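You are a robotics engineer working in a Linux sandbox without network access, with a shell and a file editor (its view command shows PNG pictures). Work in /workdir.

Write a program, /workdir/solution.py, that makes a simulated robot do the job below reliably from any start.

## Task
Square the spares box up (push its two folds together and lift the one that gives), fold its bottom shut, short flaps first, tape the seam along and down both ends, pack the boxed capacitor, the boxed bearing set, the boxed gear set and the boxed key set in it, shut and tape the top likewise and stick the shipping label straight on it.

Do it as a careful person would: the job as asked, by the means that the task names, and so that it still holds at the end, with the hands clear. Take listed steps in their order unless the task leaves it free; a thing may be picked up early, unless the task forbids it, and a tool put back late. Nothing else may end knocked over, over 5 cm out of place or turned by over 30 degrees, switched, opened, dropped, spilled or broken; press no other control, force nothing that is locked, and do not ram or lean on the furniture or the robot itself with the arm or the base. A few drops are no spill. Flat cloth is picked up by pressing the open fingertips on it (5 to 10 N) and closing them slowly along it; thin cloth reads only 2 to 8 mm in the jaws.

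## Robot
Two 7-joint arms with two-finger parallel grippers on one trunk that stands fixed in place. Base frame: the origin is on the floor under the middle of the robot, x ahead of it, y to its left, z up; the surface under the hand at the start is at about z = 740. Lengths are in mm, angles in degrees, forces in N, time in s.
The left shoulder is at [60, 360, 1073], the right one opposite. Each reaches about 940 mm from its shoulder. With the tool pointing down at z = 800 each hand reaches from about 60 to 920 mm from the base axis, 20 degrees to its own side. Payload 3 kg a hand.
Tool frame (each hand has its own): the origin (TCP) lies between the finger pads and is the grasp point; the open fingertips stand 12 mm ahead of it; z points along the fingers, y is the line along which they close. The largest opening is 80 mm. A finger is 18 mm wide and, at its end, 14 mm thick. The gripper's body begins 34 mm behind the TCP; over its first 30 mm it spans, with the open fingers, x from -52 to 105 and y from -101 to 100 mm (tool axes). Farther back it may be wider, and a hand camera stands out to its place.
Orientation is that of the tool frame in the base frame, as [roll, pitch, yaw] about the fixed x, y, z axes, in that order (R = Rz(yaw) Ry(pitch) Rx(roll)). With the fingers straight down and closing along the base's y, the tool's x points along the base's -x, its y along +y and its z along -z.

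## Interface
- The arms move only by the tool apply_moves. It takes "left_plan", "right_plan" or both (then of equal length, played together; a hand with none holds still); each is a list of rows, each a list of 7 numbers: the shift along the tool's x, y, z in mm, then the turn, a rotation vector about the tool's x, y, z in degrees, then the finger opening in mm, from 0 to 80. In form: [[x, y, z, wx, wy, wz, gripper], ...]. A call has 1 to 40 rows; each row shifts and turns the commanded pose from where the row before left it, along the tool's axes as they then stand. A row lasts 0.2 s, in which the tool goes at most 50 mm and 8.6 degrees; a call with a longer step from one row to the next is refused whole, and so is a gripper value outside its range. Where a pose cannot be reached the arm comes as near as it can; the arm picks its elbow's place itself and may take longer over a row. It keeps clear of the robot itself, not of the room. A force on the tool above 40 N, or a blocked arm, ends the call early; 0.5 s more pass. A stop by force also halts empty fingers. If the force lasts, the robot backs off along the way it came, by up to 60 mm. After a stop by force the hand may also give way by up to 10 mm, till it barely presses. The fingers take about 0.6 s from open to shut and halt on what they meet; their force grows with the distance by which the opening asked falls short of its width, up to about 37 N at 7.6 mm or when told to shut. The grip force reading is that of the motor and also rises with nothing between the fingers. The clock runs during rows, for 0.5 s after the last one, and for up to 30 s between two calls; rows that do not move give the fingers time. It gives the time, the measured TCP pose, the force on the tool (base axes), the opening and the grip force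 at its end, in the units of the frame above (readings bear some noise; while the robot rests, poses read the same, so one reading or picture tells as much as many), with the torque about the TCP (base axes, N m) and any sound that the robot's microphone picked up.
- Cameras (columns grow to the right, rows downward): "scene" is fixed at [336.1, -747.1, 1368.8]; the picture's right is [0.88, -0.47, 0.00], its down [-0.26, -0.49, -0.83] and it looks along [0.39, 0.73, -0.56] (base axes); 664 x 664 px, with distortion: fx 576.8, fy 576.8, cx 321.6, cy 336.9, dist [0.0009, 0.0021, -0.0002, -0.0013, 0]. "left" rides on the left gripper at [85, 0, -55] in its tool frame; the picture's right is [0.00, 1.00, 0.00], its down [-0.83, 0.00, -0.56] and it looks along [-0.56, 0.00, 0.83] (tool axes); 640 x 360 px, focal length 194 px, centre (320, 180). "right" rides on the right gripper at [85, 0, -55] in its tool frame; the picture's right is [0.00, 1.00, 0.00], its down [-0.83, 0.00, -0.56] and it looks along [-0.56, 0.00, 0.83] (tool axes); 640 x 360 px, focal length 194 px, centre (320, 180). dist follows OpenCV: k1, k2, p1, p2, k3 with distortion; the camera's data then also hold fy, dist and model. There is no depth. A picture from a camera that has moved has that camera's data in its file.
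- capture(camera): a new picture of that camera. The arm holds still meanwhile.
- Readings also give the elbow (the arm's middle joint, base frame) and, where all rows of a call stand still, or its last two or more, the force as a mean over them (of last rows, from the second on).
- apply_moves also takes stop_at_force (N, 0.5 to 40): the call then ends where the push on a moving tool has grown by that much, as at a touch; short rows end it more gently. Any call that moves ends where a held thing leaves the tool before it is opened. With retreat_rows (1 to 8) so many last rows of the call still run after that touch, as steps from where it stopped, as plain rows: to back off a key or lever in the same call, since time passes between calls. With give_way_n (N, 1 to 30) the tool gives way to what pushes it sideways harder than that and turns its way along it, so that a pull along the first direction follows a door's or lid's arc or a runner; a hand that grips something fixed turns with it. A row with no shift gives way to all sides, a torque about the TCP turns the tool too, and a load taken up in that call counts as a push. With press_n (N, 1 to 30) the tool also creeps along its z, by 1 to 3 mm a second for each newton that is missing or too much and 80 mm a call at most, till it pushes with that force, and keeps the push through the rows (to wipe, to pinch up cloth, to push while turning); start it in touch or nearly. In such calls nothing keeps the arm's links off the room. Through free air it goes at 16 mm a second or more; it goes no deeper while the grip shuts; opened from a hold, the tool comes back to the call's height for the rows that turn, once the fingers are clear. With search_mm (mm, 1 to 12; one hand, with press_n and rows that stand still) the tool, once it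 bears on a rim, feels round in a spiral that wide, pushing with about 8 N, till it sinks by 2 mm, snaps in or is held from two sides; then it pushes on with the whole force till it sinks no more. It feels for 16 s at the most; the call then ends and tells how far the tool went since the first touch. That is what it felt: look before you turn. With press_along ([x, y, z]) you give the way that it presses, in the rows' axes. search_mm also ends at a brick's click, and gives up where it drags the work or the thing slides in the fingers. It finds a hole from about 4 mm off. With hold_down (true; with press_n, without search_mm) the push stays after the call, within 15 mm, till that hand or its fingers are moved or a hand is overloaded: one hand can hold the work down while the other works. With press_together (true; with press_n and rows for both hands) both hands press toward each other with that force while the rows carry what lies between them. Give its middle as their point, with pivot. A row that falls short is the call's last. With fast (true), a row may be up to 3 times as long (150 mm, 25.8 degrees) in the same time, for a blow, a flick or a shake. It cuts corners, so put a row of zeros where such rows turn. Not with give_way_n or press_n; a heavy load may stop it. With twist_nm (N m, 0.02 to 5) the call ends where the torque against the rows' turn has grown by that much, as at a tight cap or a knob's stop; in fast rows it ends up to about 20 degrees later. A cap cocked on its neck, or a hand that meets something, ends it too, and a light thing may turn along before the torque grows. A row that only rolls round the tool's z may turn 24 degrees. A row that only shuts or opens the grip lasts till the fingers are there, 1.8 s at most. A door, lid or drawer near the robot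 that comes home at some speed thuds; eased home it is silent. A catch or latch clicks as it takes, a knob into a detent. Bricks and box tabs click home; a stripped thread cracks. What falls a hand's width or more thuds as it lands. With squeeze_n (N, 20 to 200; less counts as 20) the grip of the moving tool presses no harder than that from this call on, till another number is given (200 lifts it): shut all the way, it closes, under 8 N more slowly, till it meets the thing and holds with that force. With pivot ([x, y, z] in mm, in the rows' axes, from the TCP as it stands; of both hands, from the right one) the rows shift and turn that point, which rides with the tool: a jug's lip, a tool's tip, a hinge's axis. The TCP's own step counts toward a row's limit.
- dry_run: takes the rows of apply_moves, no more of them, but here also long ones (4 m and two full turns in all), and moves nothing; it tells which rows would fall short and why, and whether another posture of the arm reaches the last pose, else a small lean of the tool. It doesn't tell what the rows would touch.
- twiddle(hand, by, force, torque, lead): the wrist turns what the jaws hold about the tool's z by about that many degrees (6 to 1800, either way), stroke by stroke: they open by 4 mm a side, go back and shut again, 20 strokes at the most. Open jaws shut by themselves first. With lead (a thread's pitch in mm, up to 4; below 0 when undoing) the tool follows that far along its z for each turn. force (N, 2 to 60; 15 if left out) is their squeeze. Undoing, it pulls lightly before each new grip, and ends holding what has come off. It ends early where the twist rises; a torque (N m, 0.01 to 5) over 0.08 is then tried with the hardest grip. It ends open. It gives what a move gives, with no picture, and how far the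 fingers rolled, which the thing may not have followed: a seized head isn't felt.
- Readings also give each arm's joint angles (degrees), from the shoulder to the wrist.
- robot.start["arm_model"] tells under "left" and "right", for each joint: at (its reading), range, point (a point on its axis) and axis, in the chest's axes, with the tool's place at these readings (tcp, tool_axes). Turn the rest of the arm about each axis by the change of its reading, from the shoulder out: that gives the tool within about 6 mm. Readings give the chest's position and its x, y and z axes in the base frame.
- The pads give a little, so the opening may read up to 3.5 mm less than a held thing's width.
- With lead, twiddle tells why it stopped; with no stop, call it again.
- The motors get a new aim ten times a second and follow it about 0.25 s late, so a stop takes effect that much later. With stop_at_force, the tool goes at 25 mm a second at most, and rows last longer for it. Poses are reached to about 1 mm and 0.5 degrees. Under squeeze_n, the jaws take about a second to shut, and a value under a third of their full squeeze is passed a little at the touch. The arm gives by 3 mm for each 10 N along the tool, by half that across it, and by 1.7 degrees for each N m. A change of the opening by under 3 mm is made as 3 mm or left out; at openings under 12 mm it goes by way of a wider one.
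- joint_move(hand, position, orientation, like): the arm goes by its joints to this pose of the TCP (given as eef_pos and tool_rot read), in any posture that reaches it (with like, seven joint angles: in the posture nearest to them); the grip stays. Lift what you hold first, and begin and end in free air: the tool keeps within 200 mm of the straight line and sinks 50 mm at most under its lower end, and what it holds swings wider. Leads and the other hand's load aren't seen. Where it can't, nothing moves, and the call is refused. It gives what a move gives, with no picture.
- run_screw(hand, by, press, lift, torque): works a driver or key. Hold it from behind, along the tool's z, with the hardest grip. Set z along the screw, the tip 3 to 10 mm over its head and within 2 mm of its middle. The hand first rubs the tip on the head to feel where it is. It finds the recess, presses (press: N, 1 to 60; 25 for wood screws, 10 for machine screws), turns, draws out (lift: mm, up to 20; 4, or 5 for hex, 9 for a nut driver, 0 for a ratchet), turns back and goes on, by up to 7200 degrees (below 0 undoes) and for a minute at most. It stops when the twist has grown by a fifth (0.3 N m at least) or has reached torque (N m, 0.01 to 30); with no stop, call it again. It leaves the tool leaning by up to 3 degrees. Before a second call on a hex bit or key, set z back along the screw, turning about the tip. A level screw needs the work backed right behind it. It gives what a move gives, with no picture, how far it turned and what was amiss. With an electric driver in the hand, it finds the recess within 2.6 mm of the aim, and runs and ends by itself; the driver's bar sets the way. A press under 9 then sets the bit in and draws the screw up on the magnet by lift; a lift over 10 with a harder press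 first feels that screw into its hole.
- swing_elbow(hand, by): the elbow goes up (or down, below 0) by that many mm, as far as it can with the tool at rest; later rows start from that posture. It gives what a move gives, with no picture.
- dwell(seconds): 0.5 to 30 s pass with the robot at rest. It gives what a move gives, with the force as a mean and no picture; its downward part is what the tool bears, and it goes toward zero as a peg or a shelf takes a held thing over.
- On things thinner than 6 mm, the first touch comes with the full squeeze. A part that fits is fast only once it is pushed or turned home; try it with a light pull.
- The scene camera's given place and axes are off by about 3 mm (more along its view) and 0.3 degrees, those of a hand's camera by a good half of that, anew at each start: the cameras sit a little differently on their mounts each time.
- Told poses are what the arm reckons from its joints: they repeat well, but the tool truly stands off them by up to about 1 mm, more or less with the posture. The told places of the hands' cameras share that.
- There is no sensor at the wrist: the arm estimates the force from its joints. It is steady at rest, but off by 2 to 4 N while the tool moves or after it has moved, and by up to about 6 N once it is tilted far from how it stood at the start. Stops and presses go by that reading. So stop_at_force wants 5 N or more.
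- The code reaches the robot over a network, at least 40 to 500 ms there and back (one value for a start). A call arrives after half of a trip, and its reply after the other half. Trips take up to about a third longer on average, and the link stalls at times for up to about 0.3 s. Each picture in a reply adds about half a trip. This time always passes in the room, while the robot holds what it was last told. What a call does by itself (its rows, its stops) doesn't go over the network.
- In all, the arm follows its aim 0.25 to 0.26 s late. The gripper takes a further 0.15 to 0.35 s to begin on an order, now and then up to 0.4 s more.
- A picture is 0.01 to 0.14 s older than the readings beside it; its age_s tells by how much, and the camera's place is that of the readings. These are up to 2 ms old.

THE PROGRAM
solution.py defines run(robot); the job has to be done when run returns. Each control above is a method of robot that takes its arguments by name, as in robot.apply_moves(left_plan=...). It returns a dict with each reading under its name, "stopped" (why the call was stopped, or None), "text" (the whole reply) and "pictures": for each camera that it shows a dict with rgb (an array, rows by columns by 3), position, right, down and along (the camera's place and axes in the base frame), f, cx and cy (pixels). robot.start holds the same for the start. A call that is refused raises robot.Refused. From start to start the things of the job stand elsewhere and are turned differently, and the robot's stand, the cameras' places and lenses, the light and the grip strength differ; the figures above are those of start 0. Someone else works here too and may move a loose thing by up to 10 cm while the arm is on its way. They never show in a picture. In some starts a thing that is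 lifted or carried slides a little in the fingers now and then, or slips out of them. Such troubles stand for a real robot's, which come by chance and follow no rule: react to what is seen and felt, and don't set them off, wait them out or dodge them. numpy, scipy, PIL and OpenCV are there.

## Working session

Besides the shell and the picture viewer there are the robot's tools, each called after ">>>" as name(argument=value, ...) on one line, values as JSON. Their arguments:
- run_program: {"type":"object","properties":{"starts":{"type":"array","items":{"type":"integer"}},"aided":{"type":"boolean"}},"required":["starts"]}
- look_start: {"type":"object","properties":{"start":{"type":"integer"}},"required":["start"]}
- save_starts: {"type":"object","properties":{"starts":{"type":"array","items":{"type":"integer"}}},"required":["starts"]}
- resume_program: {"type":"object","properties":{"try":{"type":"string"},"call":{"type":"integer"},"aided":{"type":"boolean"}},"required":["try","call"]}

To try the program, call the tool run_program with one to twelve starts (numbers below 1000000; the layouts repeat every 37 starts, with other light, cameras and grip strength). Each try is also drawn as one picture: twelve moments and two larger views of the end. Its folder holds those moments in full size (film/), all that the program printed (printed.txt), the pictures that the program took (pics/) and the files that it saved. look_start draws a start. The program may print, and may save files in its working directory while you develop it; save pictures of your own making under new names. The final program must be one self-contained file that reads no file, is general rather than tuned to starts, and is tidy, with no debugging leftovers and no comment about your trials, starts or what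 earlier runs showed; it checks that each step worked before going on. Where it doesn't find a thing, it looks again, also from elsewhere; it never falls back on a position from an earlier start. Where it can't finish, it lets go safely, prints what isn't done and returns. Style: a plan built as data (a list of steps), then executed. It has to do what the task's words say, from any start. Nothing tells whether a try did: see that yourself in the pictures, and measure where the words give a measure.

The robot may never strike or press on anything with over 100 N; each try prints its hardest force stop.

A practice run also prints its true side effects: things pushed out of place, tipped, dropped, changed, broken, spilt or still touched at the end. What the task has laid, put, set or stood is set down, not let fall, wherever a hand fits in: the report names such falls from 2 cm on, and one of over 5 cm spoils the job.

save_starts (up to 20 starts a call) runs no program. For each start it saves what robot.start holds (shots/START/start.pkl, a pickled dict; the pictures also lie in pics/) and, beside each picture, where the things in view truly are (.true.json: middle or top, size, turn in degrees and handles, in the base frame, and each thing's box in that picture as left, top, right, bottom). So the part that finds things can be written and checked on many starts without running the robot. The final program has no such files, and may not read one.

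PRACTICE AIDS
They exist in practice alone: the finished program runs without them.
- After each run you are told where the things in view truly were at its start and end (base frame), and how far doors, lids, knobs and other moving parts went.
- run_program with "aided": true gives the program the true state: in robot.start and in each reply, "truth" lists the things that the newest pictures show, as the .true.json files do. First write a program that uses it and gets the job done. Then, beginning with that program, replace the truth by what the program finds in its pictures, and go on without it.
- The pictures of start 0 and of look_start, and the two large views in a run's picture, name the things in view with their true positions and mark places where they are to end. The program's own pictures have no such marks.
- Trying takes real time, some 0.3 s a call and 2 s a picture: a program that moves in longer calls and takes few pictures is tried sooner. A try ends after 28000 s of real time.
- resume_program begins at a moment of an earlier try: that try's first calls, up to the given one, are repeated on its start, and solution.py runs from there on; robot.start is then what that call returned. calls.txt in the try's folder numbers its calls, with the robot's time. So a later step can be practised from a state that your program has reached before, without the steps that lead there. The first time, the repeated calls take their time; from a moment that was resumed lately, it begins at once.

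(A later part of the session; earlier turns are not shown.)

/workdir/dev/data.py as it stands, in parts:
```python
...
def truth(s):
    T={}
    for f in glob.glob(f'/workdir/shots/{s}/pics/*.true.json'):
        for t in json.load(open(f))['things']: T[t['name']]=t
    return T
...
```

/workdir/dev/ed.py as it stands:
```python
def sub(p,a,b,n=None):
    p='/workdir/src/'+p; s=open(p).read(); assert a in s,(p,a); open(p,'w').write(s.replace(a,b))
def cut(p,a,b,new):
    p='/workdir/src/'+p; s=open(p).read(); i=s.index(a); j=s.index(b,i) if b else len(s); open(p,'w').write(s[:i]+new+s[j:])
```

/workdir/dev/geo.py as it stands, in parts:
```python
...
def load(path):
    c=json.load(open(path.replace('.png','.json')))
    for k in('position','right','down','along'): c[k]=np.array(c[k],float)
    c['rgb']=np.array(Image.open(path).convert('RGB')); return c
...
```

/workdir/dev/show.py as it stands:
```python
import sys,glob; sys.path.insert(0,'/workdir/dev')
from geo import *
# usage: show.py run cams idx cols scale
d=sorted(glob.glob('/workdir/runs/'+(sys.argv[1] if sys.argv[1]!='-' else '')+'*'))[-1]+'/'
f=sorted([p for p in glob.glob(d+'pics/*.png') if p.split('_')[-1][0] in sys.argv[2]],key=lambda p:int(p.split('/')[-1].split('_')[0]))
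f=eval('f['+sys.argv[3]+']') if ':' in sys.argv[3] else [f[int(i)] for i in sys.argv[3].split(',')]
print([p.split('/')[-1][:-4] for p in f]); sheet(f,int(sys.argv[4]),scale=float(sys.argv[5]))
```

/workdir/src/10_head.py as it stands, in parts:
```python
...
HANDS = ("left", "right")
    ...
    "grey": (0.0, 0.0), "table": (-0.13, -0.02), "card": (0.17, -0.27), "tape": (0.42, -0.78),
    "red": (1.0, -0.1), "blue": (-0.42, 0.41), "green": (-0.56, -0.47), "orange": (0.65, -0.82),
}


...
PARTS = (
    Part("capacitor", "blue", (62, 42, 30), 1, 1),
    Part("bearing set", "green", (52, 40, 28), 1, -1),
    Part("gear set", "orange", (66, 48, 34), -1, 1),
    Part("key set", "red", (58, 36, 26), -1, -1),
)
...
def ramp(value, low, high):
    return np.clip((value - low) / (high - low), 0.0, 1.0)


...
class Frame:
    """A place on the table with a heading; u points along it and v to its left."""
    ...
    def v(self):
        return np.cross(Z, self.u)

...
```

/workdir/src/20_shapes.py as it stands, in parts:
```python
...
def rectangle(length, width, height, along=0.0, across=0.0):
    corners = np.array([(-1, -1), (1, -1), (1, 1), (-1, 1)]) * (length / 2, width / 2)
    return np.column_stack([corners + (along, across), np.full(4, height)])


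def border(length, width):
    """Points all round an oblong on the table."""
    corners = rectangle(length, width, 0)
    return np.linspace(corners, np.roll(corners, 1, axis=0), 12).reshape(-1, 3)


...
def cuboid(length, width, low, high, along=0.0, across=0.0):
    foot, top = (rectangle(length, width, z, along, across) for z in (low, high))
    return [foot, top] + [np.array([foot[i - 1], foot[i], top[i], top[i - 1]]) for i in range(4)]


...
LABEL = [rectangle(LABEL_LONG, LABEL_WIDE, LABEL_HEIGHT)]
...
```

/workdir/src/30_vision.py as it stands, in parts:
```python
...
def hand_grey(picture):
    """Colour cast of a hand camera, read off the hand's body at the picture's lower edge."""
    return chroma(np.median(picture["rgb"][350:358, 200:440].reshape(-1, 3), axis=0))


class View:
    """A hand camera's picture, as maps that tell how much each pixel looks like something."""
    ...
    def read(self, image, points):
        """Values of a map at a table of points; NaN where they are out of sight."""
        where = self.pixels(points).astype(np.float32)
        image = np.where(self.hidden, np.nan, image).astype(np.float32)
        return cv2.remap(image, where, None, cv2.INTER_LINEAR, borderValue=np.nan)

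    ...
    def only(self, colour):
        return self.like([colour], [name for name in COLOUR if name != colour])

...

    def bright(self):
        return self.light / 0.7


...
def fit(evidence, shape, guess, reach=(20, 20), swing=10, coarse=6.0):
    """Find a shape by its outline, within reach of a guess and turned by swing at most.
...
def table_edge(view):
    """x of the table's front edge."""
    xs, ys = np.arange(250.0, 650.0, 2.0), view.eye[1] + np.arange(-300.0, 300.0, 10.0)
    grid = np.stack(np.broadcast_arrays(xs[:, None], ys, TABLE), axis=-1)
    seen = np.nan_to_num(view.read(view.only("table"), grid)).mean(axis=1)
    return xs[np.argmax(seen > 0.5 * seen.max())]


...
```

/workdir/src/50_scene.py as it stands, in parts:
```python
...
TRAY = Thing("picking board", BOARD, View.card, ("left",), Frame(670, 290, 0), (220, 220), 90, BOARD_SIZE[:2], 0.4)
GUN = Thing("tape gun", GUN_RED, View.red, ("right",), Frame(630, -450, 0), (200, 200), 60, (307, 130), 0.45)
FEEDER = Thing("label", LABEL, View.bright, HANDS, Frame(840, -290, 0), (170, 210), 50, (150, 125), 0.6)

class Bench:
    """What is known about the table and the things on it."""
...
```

```bash
cd /workdir && cat runs/040_start4/solution.py; cut -c1-170 runs/040_start4/printed.txt; cut -c1-170 runs/041_start4/printed.txt;  cut -c1-150 runs/039_start4/printed.txt; python3 dev/show.py 039 lr "0,1,2,3,4,10" 2 1.0
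```

```text
import sys; sys.path.insert(0,'/workdir/dev')
from lib import *
def run(robot):
    b=Bot(robot)
    def rep(tag):
        b.cap('right'); b.cap('left'); t=b.T['shipping label']; q=A(*t['centre'])-c
        print(tag,'F',b.f('left'),b.f('right'),'w',b.r['right_width'],A(q@u,q@v,q[2]),t['yaw'],t['tilt'],t['foot_top_z'],b.T['spares box']['centre'])
    b.go('left',b.cmd['left'][0]+A(0,60,100)); b.cap('left'); b.cap('scene'); c,u,v=boxframe(b); c=c+Z*54.5
    def pose(x,z,pitch,g=0): return c+u*x-v*35+Z*z,tool(u*np.cos(np.radians(pitch))-Z*np.sin(np.radians(pitch)),v),g
    def press(x,z,y=-35): 
        zz=-Z*np.cos(.25)-v*np.sin(.25)
        return c+u*x+v*y+Z*z-zz*12,tool(zz,v),0
    b.move({'left':[(c+v*170+Z*110+u*30,tool(-Z-v*.3,v),0)]})
    b.move({'right':[(b.cmd['right'][0]+Z*50,b.cmd['right'][1]),pose(-15,110,42)]},step=25,hold=3); rep('above')
    for x,z,p in((-15,88,42),(-17,78,42),(-30,65,42),(-40,50,45),(-46,35,48)):
        b.move({'right':[pose(x,z,p)]},step=3,hold=2); rep((x,z))
    b.move({'right':[pose(-46,35,48,12)]},hold=4); rep('open')
    b.move({'right':[pose(-52,45,48,12)]},step=2,hold=2); rep('back1')
    b.move({'right':[pose(-66,58,48,12)]},step=2,hold=2); rep('back2')
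    b.move({'right':[pose(-100,100,48,12)]},step=5,hold=2); rep('back3')
above F [ 0.5 -0.6  0.6] [ 0.1  0.2 -0.1] w 0.3 [ 15.8 -36.8  69.5] -86.0 52 [946.0, 1034.0] [570.0, -151.0, 866.0]
(-15, 88) F [ 0.5 -0.6  0.6] [0.5 0.3 0.6] w 0.3 [ 15.8 -36.8  48.5] -86.0 53 [925.0, 1013.0] [570.0, -151.0, 866.0]
(-17, 78) F [ 0.5 -0.6  0.6] [ 0.1  0.  -1.1] w 0.3 [ 15.8 -36.8  39.5] -86.0 49 [918.0, 1002.0] [570.0, -151.0, 866.0]
(-30, 65) F [ 0.5 -0.6  0.5] [-0.3  0.5  0.3] w 0.3 [  9.8 -37.3  33.5] -86.0 37 [918.0, 989.0] [570.0, -151.0, 866.0]
(-40, 50) F [ 0.2 -2.1  0.9] [ 1.6 -0.2  0.5] w 0.3 [  2.7 -37.8  25.5] -86.0 29 [918.0, 975.0] [570.0, -151.0, 866.0]
(-46, 35) F [ 0.1 -0.8  0.3] [-0.4  0.5 -0.2] w 0.3 [ -1.3 -37.6  18.5] -86.0 16 [918.0, 959.0] [570.0, -151.0, 866.0]
open F [ 0.3 -0.7  0.1] [-0.4  0.5 -0.3] w 12.2 [ -3.3 -37.4  16.5] -86.0 18 [918.0, 955.0] [570.0, -151.0, 866.0]
back1 F [ 0.1 -1.   0.1] [ 1.6  0.1 -0.4] w 12.2 [-11.4 -38.9  21.5] -88.0 31 [918.0, 965.0] [558.0, -154.0, 866.0]
back2 F [ 0.1 -1.   0.1] [1.  0.  1.1] w 12.2 [-26.8 -43.8  27.5] -94.0 31 [918.0, 978.0] [529.0, -160.0, 866.0]
back3 F [-0.1 -0.7  0.4] [ 0.9  0.3 -0.7] w 12.2 [-75.9 -43.4  53.5] -90.0 57 [924.0, 1023.0] [529.0, -160.0, 866.0]
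10 30 every row is in reach
10 45 every row is in reach
20 20 every row is in reach
30 10 every row is in reach
20 35 every row is in reach
30 30 every row is in reach
20 45 every row is in reach
35 35 every row is in reach
  >> stopped in row 10 (left hand): the force on the tool changed by as much as was asked; the commanded pose now lies on the row's line, as far along as the tool got
press F [-0.1  0.7  7.3] [ 0.5  1.1 -0.7] w 0.3 [ -1.3 -37.6  18.5] -86.0 18 [918.0, 959.0] [570.0, -151.0, 866.0]
[ 35.7 -22.7   4.3]
open F [-0.1  0.5  7. ] [ 0.7  0.2 -0.4] w 12.2 [ -3.2 -36.4  17.5] -86.0 27 [918.0, 957.0] [570.0, -151.0, 866.0]
(-50, 38) F [-0.4  0.1  7. ] [ 0.6  0.  -0.9] w 12.2 [ -3.3 -37.4  16.5] -86.0 20 [918.0, 956.0] [569.0, -152.0, 866.0]
(-55, 42) F [-0.5  0.2  7.1] [ 0.7 -0.4  0.4] w 12.2 [ -3.3 -37.4  16.5] -86.0 20 [918.0, 956.0] [569.0, -152.0, 866.0]
(-62, 48) F [-0.5  0.1  7. ] [ 0.7  1.3 -1.3] w 12.2 [ -8.3 -37.1  -1.5] -86.0 0 [918.0, 919.0] [569.0, -152.0, 866.0]
(-72, 56) F [-0.5  0.1  7.1] [0.1 0.1 0.1] w 12.2 [ -8.3 -37.1  -1.5] -86.0 0 [918.0, 919.0] [569.0, -152.0, 866.0]
(-110, 100) F [-0.8 -0.5  8.2] [ 0.1 -0.9 -0.4] w 12.2 [ -8.3 -37.1  -1.5] -86.0 0 [918.0, 919.0] [569.0, -152.0, 866.0]
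[9.0, 18.5, -4.6, 116.3, 129.5, 15.5, -47.0]
  >> stopped (left hand): the force on the tool passed its limit at 55 N (the readings are from after the stop); the commanded pose is now the measure
at t 367.0 l [644.3 -22.1 947.9] F[ 0.1 -0.3  1.6] w59.8 r [ 770.9 -314.4  816. ] F[-1.6 -0.3  0.5] w30.1
     [817.0, -300.0, 815.0] [76.0, 114.0, 0.0] -72.0 0 [814.0, 816.0] 0.1
pinch t 370.3 l [643.4 -21.6 947.8] F[0.2 0.6 0.7] w59.8 r [ 773.1 -314.   829.7] F[-3.1  0.  23.7] w1.4
     [819.0, -300.0, 824.0] [76.0, 114.0, 0.0] -72.0 0 [815.0, 833.0] 30.6
up25 t 373.6 l [643.7 -21.7 947.7] F[-0.5  0.7  1.6] w59.8 r [ 770.5 -314.7  841.2] F[-1.   0.9  0.6] w0.3
     [815.0, -301.0, 830.0] [76.0, 114.0, 0.0] -72.0 13 [815.0, 846.0] 31.1
up70 t 377.4 l [643.8 -21.8 947.7] F[-0.4  0.8  1.7] w59.8 r [ 770.6 -315.1  885.6] F[-0.2  0.9 -2. ] w0.3
     [806.0, -305.0, 852.0] [76.0, 114.0, 0.0] -72.0 44 [815.0, 890.0] 31.1
up140 t 381.2 l [643.9 -21.8 947.7] F[-0.1  0.8  1.9] w59.8 r [ 742.5 -323.8  955.5] F[-1.2  1.4 -0.5] w0.3
     [776.0, -314.0, 921.0] [76.0, 114.0, 0.0] -72.0 47 [882.0, 960.0] 31.1
level t 384.6 l [643.9 -21.8 947.7] F[-0.3  0.8  1.8] w59.8 r [ 675.5 -345.1 1016.5] F[-1.4  1.2 -2.1] w0.3
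     [718.0, -332.0, 996.0] [76.0, 114.0, 0.0] -72.0 27 [974.0, 1018.0] 30.9
['248_left', '253_right', '254_left', '256_right', '257_left', '267_left']
```

View /workdir/v/a.png

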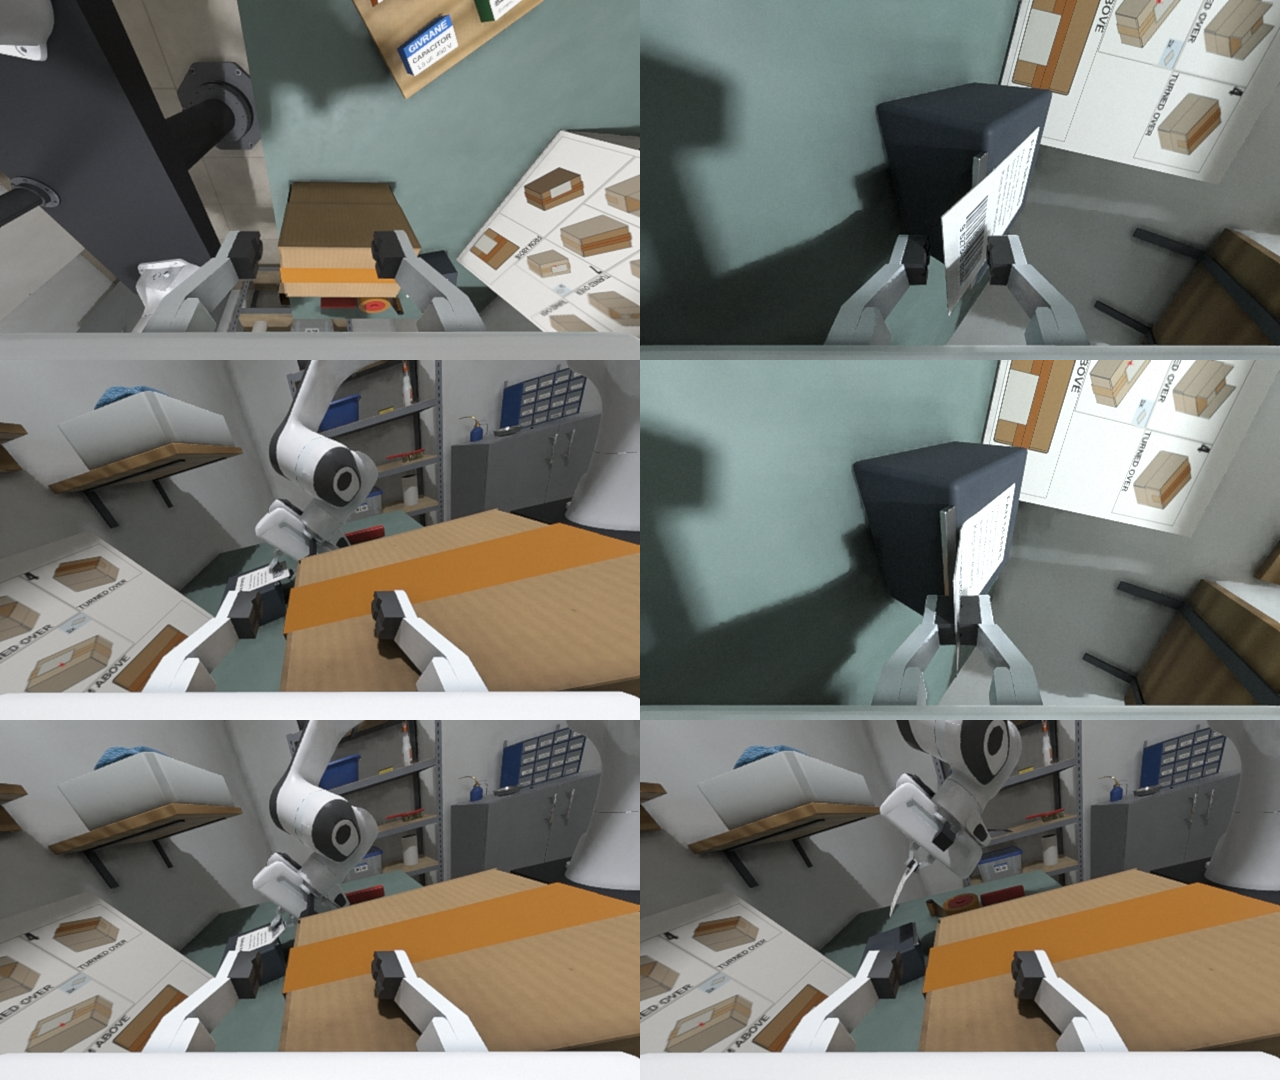

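```bash
cd /workdir && cat > dev/layout.py <<'E'
import sys; sys.path.insert(0,'/workdir/dev'); from vis import *
exec(''.join(open(f).read() for f in sorted(glob.glob('/workdir/src/[4-8]*.py'))))
def start(s): return pickle.load(open(f'/workdir/shots/{s}/start.pkl','rb'))
def fr(t,by=0): return Frame(*t['centre'][:2],t['yaw']+by)
def views(s):
    S=start(s); return {h:View(S['pictures'][h],hand_grey(S['pictures'][h]),80) for h in HANDS}
class _R: pass
def bench_of(s):
    L=pickle.load(open('/workdir/dev/layouts.pkl','rb'))[s]; r=_R(); r.start=start(s); b=Bench(r); b.edge=L['edge']
    b.places={k:Frame(*v) for k,v in L.items() if k!='edge'}; return b
E
python3 - <<'E'
import sys; sys.path.insert(0,'/workdir/dev'); from layout import *
out={}
for s in range(37):
    T=truth(s); V=views(s); L={}
    e=np.mean([table_edge(v) for v in V.values()]); L['edge']=float(e) if e>445 else 400.
    for th in (TRAY,GUN,FEEDER):
        f,q=fit([(V[h],th.looks(V[h])) for h in th.hands],th.shape,th.region,th.reach,th.swing,12)
        if th is FEEDER: f=fr(T['shipping label'],90)
        L[th.name]=tuple(map(float,astuple(f))); L['q'+th.name]=q
    print(s,round(e),*[(np.round(L[t.name]).astype(int).tolist(),round(L.pop('q'+t.name),1)) for t in (TRAY,GUN,FEEDER)])
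    out[s]=L
pickle.dump(out,open('dev/layouts.pkl','wb'))
E
```

```text
0 427 ([668, 274, -17], np.float64(0.9)) ([600, -570, 19], np.float64(1.0)) ([811, -333, 10], np.float64(1.0))
1 486 ([776, 341, 9], np.float64(0.9)) ([684, -340, 2], np.float64(1.0)) ([899, -195, 0], np.float64(1.0))
2 487 ([652, 222, -45], np.float64(0.9)) ([626, -490, -23], np.float64(1.0)) ([886, -375, -13], np.float64(1.0))
3 407 ([685, 288, -24], np.float64(0.9)) ([686, -498, 11], np.float64(1.0)) ([812, -330, 37], np.float64(1.0))
4 385 ([654, 358, 39], np.float64(0.9)) ([657, -470, 2], np.float64(1.0)) ([817, -300, 18], np.float64(1.0))
5 433 ([688, 347, 82], np.float64(0.9)) ([546, -411, -24], np.float64(1.0)) ([736, -181, -13], np.float64(1.0))
6 487 ([721, 290, 1], np.float64(0.9)) ([722, -456, 7], np.float64(1.0)) ([903, -286, 9], np.float64(1.0))
7 488 ([780, 354, 46], np.float64(0.7)) ([765, -422, 12], np.float64(1.0)) ([912, -171, -26], np.float64(1.0))
8 423 ([676, 346, 25], np.float64(0.9)) ([618, -459, -11], np.float64(1.0)) ([790, -232, -15], np.float64(1.0))
9 450 ([754, 215, -42], np.float64(0.7)) ([628, -472, 3], np.float64(1.0)) ([853, -293, 15], np.float64(0.9))
10 485 ([760, 334, -23], np.float64(0.8)) ([676, -432, 22], np.float64(1.0)) ([932, -271, 14], np.float64(1.0))
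11 496 ([758, 257, 82], np.float64(0.9)) ([668, -410, -4], np.float64(1.0)) ([901, -320, 11], np.float64(1.0))
12 484 ([820, 352, 51], np.float64(0.9)) ([678, -472, 5], np.float64(1.0)) ([928, -318, 13], np.float64(0.9))
13 455 ([619, 208, -31], np.float64(0.9)) ([536, -488, 1], np.float64(1.0)) ([749, -345, 0], np.float64(1.0))
14 492 ([834, 149, -28], np.float64(0.9)) ([676, -490, 4], np.float64(1.0)) ([889, -390, 0], np.float64(1.0))
15 385 ([658, 412, 22], np.float64(0.6)) ([627, -378, -6], np.float64(1.0)) ([788, -138, -14], 0.0)
16 436 ([614, 346, 78], np.float64(0.9)) ([627, -484, -20], np.float64(0.9)) ([876, -267, -35], np.float64(1.0))
17 536 ([772, 263, -77], np.float64(0.9)) ([738, -441, 1], np.float64(1.0)) ([949, -295, 0], np.float64(1.0))
18 454 ([690, 128, 16], np.float64(0.9)) ([572, -502, -12], np.float64(1.0)) ([797, -350, -5], np.float64(1.0))
19 435 ([668, 383, -32], np.float64(0.9)) ([603, -432, -11], np.float64(1.0)) ([837, -269, 0], np.float64(1.0))
20 409 ([718, 314, 1], np.float64(0.6)) ([639, -486, 0], np.float64(1.0)) ([849, -345, 0], np.float64(1.0))
21 448 ([656, 166, -6], np.float64(0.8)) ([687, -526, -24], np.float64(0.9)) ([851, -286, 38], np.float64(1.0))
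22 435 ([667, 224, 1], np.float64(0.8)) ([633, -538, 1], np.float64(1.0)) ([849, -395, 0], np.float64(0.9))
23 463 ([502, 214, 60], np.float64(1.0)) ([531, -560, -6], np.float64(1.0)) ([760, -425, 11], np.float64(1.0))
24 493 ([720, 347, 87], np.float64(0.8)) ([628, -351, -7], np.float64(1.0)) ([842, -171, -19], np.float64(1.0))
25 435 ([607, 308, -29], np.float64(0.9)) ([688, -530, -12], np.float64(1.0)) ([854, -305, -11], np.float64(1.0))
26 431 ([751, 257, 29], np.float64(0.9)) ([652, -471, -3], np.float64(1.0)) ([817, -278, -10], np.float64(1.0))
27 456 ([764, 246, -63], np.float64(1.0)) ([634, -489, 1], np.float64(1.0)) ([849, -345, 0], np.float64(1.0))
28 484 ([799, 287, -91], np.float64(0.9)) ([770, -454, 20], np.float64(1.0)) ([901, -241, 21], np.float64(1.0))
29 483 ([720, 328, 28], np.float64(0.9)) ([630, -428, 14], np.float64(1.0)) ([859, -299, 8], np.float64(0.9))
30 486 ([658, 336, -19], np.float64(0.9)) ([678, -480, 1], np.float64(1.0)) ([910, -238, 2], np.float64(1.0))
31 537 ([784, 186, -84], np.float64(0.8)) ([735, -540, 1], np.float64(1.0)) ([949, -395, 0], np.float64(1.0))
32 436 ([730, 254, 9], np.float64(0.9)) ([648, -522, 8], np.float64(1.0)) ([845, -283, -17], np.float64(1.0))
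33 485 ([708, 130, -36], np.float64(0.9)) ([764, -556, -10], np.float64(1.0)) ([913, -353, 24], np.float64(1.0))
34 448 ([702, 221, 28], np.float64(0.9)) ([573, -524, -9], np.float64(1.0)) ([819, -366, 35], np.float64(1.0))
35 483 ([814, 188, -31], np.float64(0.8)) ([684, -488, 1], np.float64(1.0)) ([899, -345, 0], np.float64(1.0))
36 464 ([742, 240, -23], np.float64(0.8)) ([633, -543, 10], np.float64(1.0)) ([869, -324, -23], np.float64(1.0))
```

```bash
cd /workdir && python3 - <<'E'
import pickle
L=pickle.load(open('dev/layouts.pkl','rb'))
real={1:485,2:485,6:485,7:485,10:485,12:485,14:485,16:435,17:535,19:435,20:435,22:435,25:435,27:435,28:485,29:485,30:485,31:535,32:435,33:485,35:485,11:485,24:435,13:335,23:335,18:385}
for s in L: L[s]['edge']=float(real.get(s,385))
pickle.dump(L,open('dev/layouts.pkl','wb'))
E
PYTHONPATH=dev python3 - <<'E'
from ed import *
sub('10_head.py','''"orange": (0.65, -0.82),
}''','''"orange": (0.65, -0.82),
    "slate": (-0.1, 0.24),
}''')
sub('20_shapes.py','''def border(length, width):
    """Points all round an oblong on the table."""
    corners = rectangle(length, width, 0)''','''def border(length, width, along=0.0, across=0.0):
    """Points all round an oblong on the table."""
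    corners = rectangle(length, width, 0, along, across)''')
sub('30_vision.py','''    def bright(self):
        return self.light / 0.7
''','''    def paper(self):
        """White paper, with the gaps of its print closed."""
        white = self.only("grey") * ramp(self.light - np.percentile(self.light, 99), -1.4, -1.0)
        return cv2.morphologyEx(white.astype(np.float32), cv2.MORPH_CLOSE, np.ones((5, 5)))

    def carton(self, colour):
        """Patches of a colour, together with the white labels that they bear."""
        coloured = self.only(colour)
        both = cv2.morphologyEx(np.maximum(coloured, self.paper()).astype(np.float32), cv2.MORPH_CLOSE, np.ones((4, 4)))
        _, patches = cv2.connectedComponents((both > 0.5).astype(np.uint8), connectivity=4)
        share = np.bincount(patches.ravel(), coloured.ravel() > 0.6) / np.bincount(patches.ravel())
        return both * cv2.dilate((share > 0.08)[patches].astype(np.uint8), np.ones((3, 3)))
''')
sub('50_scene.py','LABEL, View.bright','LABEL, View.paper')
E
cat > /tmp/t.py <<'E'
import sys; sys.path.insert(0,'/workdir/dev'); from layout import *
import time
ims=[]
for s in range(37):
    T=truth(s); V=views(s); v=V['left']; out=[]; t0=time.time(); tot=0
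    for p in PARTS:
        t=T.get('boxed '+p.name); m=v.carton(p.colour); tot=tot+m
        f,q=fit([(v,m)],cuboid(*p.size[:2],12,12+p.size[2]),Frame(660,150,0),(280,400),90,12)
        out.append((err(f,*t['centre'][:2],t['yaw'],180).round().astype(int).tolist() if t else None,round(float(q),2)))
    f,q=fit([(V[h],V[h].paper()) for h in HANDS],LABEL,FEEDER.region,FEEDER.reach,50,12); t=T['shipping label']
    print(s,*[f'{a}{b}'.replace(' ','') for a,b in out],'L',err(f,*t['centre'][:2],t['yaw']+90).round(),round(q,2))
    if s%6==0: ims.append(np.hstack([start(s)['pictures']['left']['rgb'][:,:420],np.dstack([(tot.clip(0,1)*255)[:,:420]]*2+[v.paper()[:,:420]*255]).astype(np.uint8)])[:260])
cv2.imwrite('/workdir/v/a.png',np.vstack([np.hstack(ims[i:i+2]) for i in (0,2,4)])[...,::-1])
E
python3 /tmp/t.py
```

```text
0 [2,2,2]0.84 [3,0,-1]0.76 [-256,-582,-59]0.0 [6,5,-1]0.6 L [-2. -4. -1.] 0.63
1 [4,3,10]0.59 [4,1,2]0.62 [10,-1,1]0.65 [8,-2,-3]0.62 L [ 2. -2.  1.] 0.55
2 [-6,-5,-89]0.08 [2,-2,-3]0.74 [-271,-538,-32]0.0 [2,0,-2]0.69 L [-6.  2.  2.] 0.61
3 [-263,-533,-88]0.0 [4,0,-5]0.64 [-307,-629,90]0.0 [4,2,2]0.66 L [-5. -2.  1.] 0.74
4 [0,-4,0]0.75 [5,-4,0]0.71 [-1,-2,0]0.32 [1,0,2]0.85 L [ 6. 16. -4.] 0.76
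5 [-259,-652,29]0.0 [-238,-552,12]0.0 [-363,-634,23]0.0 [-351,-532,9]0.0 L [ 2. -2. -1.] 0.52
6 [0,4,23]0.61 [4,-2,-1]0.82 [8,-2,3]0.62 [4,-2,0]0.78 L [-8. -2. -0.] 0.62
7 [8,2,0]0.86 [8,4,1]0.86 [6,4,-1]0.82 [7,6,0]0.95 L [-3. -6. -3.] 0.5
8 [2,2,2]0.64 [5,2,1]0.62 [14,-9,11]0.51 [-268,-519,64]0.0 L [ 0.  0. -0.] 0.7
9 [3,0,-82]0.61 [1,0,-86]0.68 [2,-3,1]0.86 [0,-1,0]0.88 L [-7.  2. -4.] 0.61
10 [-410,-515,40]0.0 [-449,-609,23]0.0 [-312,-553,34]0.0 [-342,-650,20]0.0 L [7. 5. 1.] 0.67
11 [2,2,-1]0.72 [6,4,-4]0.76 [-58,8,-85]0.19 [0,4,2]0.85 L [-1. -2. -1.] 0.62
12 [-54,-50,8]0.33 [0,2,-1]0.65 [8,4,17]0.56 [-449,-522,40]0.0 L [  4.  10. -13.] 0.65
13 [-312,-476,-40]0.0 [-2,2,-1]0.93 [-257,-387,-46]0.0 [-167,-434,-60]0.0 L [-2. -2.  0.] 0.54
14 [4,4,-1]0.87 [7,4,0]0.77 [-431,-459,-48]0.0 [6,5,-1]0.61 L [0. 4. 0.] 0.67
15 [6,0,-55]0.47 [2,3,-65]0.53 [10,2,79]0.37 [1,3,0]0.93 L [  52. -152.   14.] 0.0
16 [-189,-652,31]0.0 [-164,-553,15]0.0 [-292,-628,25]0.0 [-276,-527,12]0.0 L [ 0. 12. -3.] 0.63
17 [-323,-546,6]0.0 [-341,-446,-10]0.0 [-425,-569,0]0.0 [-454,-470,-13]0.0 L [ 6. -2.  0.] 0.49
18 [2,2,-2]0.71 [-240,-418,78]0.0 [-273,-206,-74]0.05 [-269,-307,74]0.0 L [-5.  0. -0.] 0.57
19 [16,2,-83]0.61 [13,2,85]0.57 [6,-2,0]0.78 [5,0,0]0.84 L [16.  3. -6.] 0.59
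20 [-388,-616,-71]0.0 [-286,-619,-88]0.0 [-388,-511,-77]0.0 [4,-6,25]0.6 L [-3.  2. -1.] 0.53
21 [6,0,1]0.69 [3,0,-1]0.72 [8,0,3]0.68 [-239,-392,52]0.0 L [-2. -2. -0.] 0.55
22 [0,8,23]0.52 [2,2,0]0.85 [6,2,5]0.67 [1,2,0]0.74 L [ 3.  3. -3.] 0.76
23 [-2,4,5]0.96 [-108,-522,-57]0.0 [-140,-377,-47]0.0 [-49,-423,-60]0.0 L [-6.  0. -1.] 0.65
24 [6,4,-1]0.72 [6,4,-5]0.83 [4,6,3]0.39 [4,4,3]0.84 L [1. 1. 0.] 0.68
25 [14,2,-86]0.59 [8,4,-77]0.59 [6,0,-1]0.8 [3,0,0]0.91 L [-4. -3. -3.] 0.57
26 [2,-2,1]0.74 [5,0,-1]0.78 [3,0,-1]0.56 [4,0,-1]0.85 L [ 0. -4. -0.] 0.56
27 [-311,-511,-8]0.0 [3,-1,-3]0.53 [-405,-558,-14]0.0 [4,0,6]0.57 L [-2. -4.  0.] 0.62
28 [-364,-586,21]0.0 [-357,-484,4]0.0 [-487,-601,-11]0.0 [-472,-480,1]0.0 L [-7. -1. -6.] 0.63
29 [4,4,2]0.71 [5,4,0]0.69 [11,2,2]0.49 [-316,-499,62]0.0 L [-2.  2. -0.] 0.72
30 [4,1,1]0.8 [6,0,0]0.8 [4,1,-58]0.42 [8,2,-3]0.6 L [-13.   2.   1.] 0.58
31 [8,0,2]0.81 [8,4,-53]0.6 [7,0,0]0.38 [6,-1,0]0.83 L [ 0. -3. -1.] 0.63
32 [24,-90,1]0.4 [4,4,2]0.82 [8,7,5]0.58 [2,4,2]0.71 L [-5. -1. -3.] 0.58
33 [-269,-381,-62]0.0 [5,-2,-4]0.61 [-341,-474,-78]0.0 [8,0,-1]0.62 L [  2. -12.  -8.] 0.61
34 [2,2,0]0.86 [7,3,1]0.67 [-252,-486,76]0.0 [5,5,-2]0.78 L [-2.  1. -1.] 0.56
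35 [-413,-496,50]0.0 [-357,-411,34]0.0 [-502,-441,44]0.0 [-455,-350,31]0.0 L [-2. -0.  0.] 0.52
36 [-32,-90,1]0.45 [4,2,-1]0.67 [8,6,14]0.6 [4,2,1]0.79 L [-10.   2.  -2.] 0.59
```

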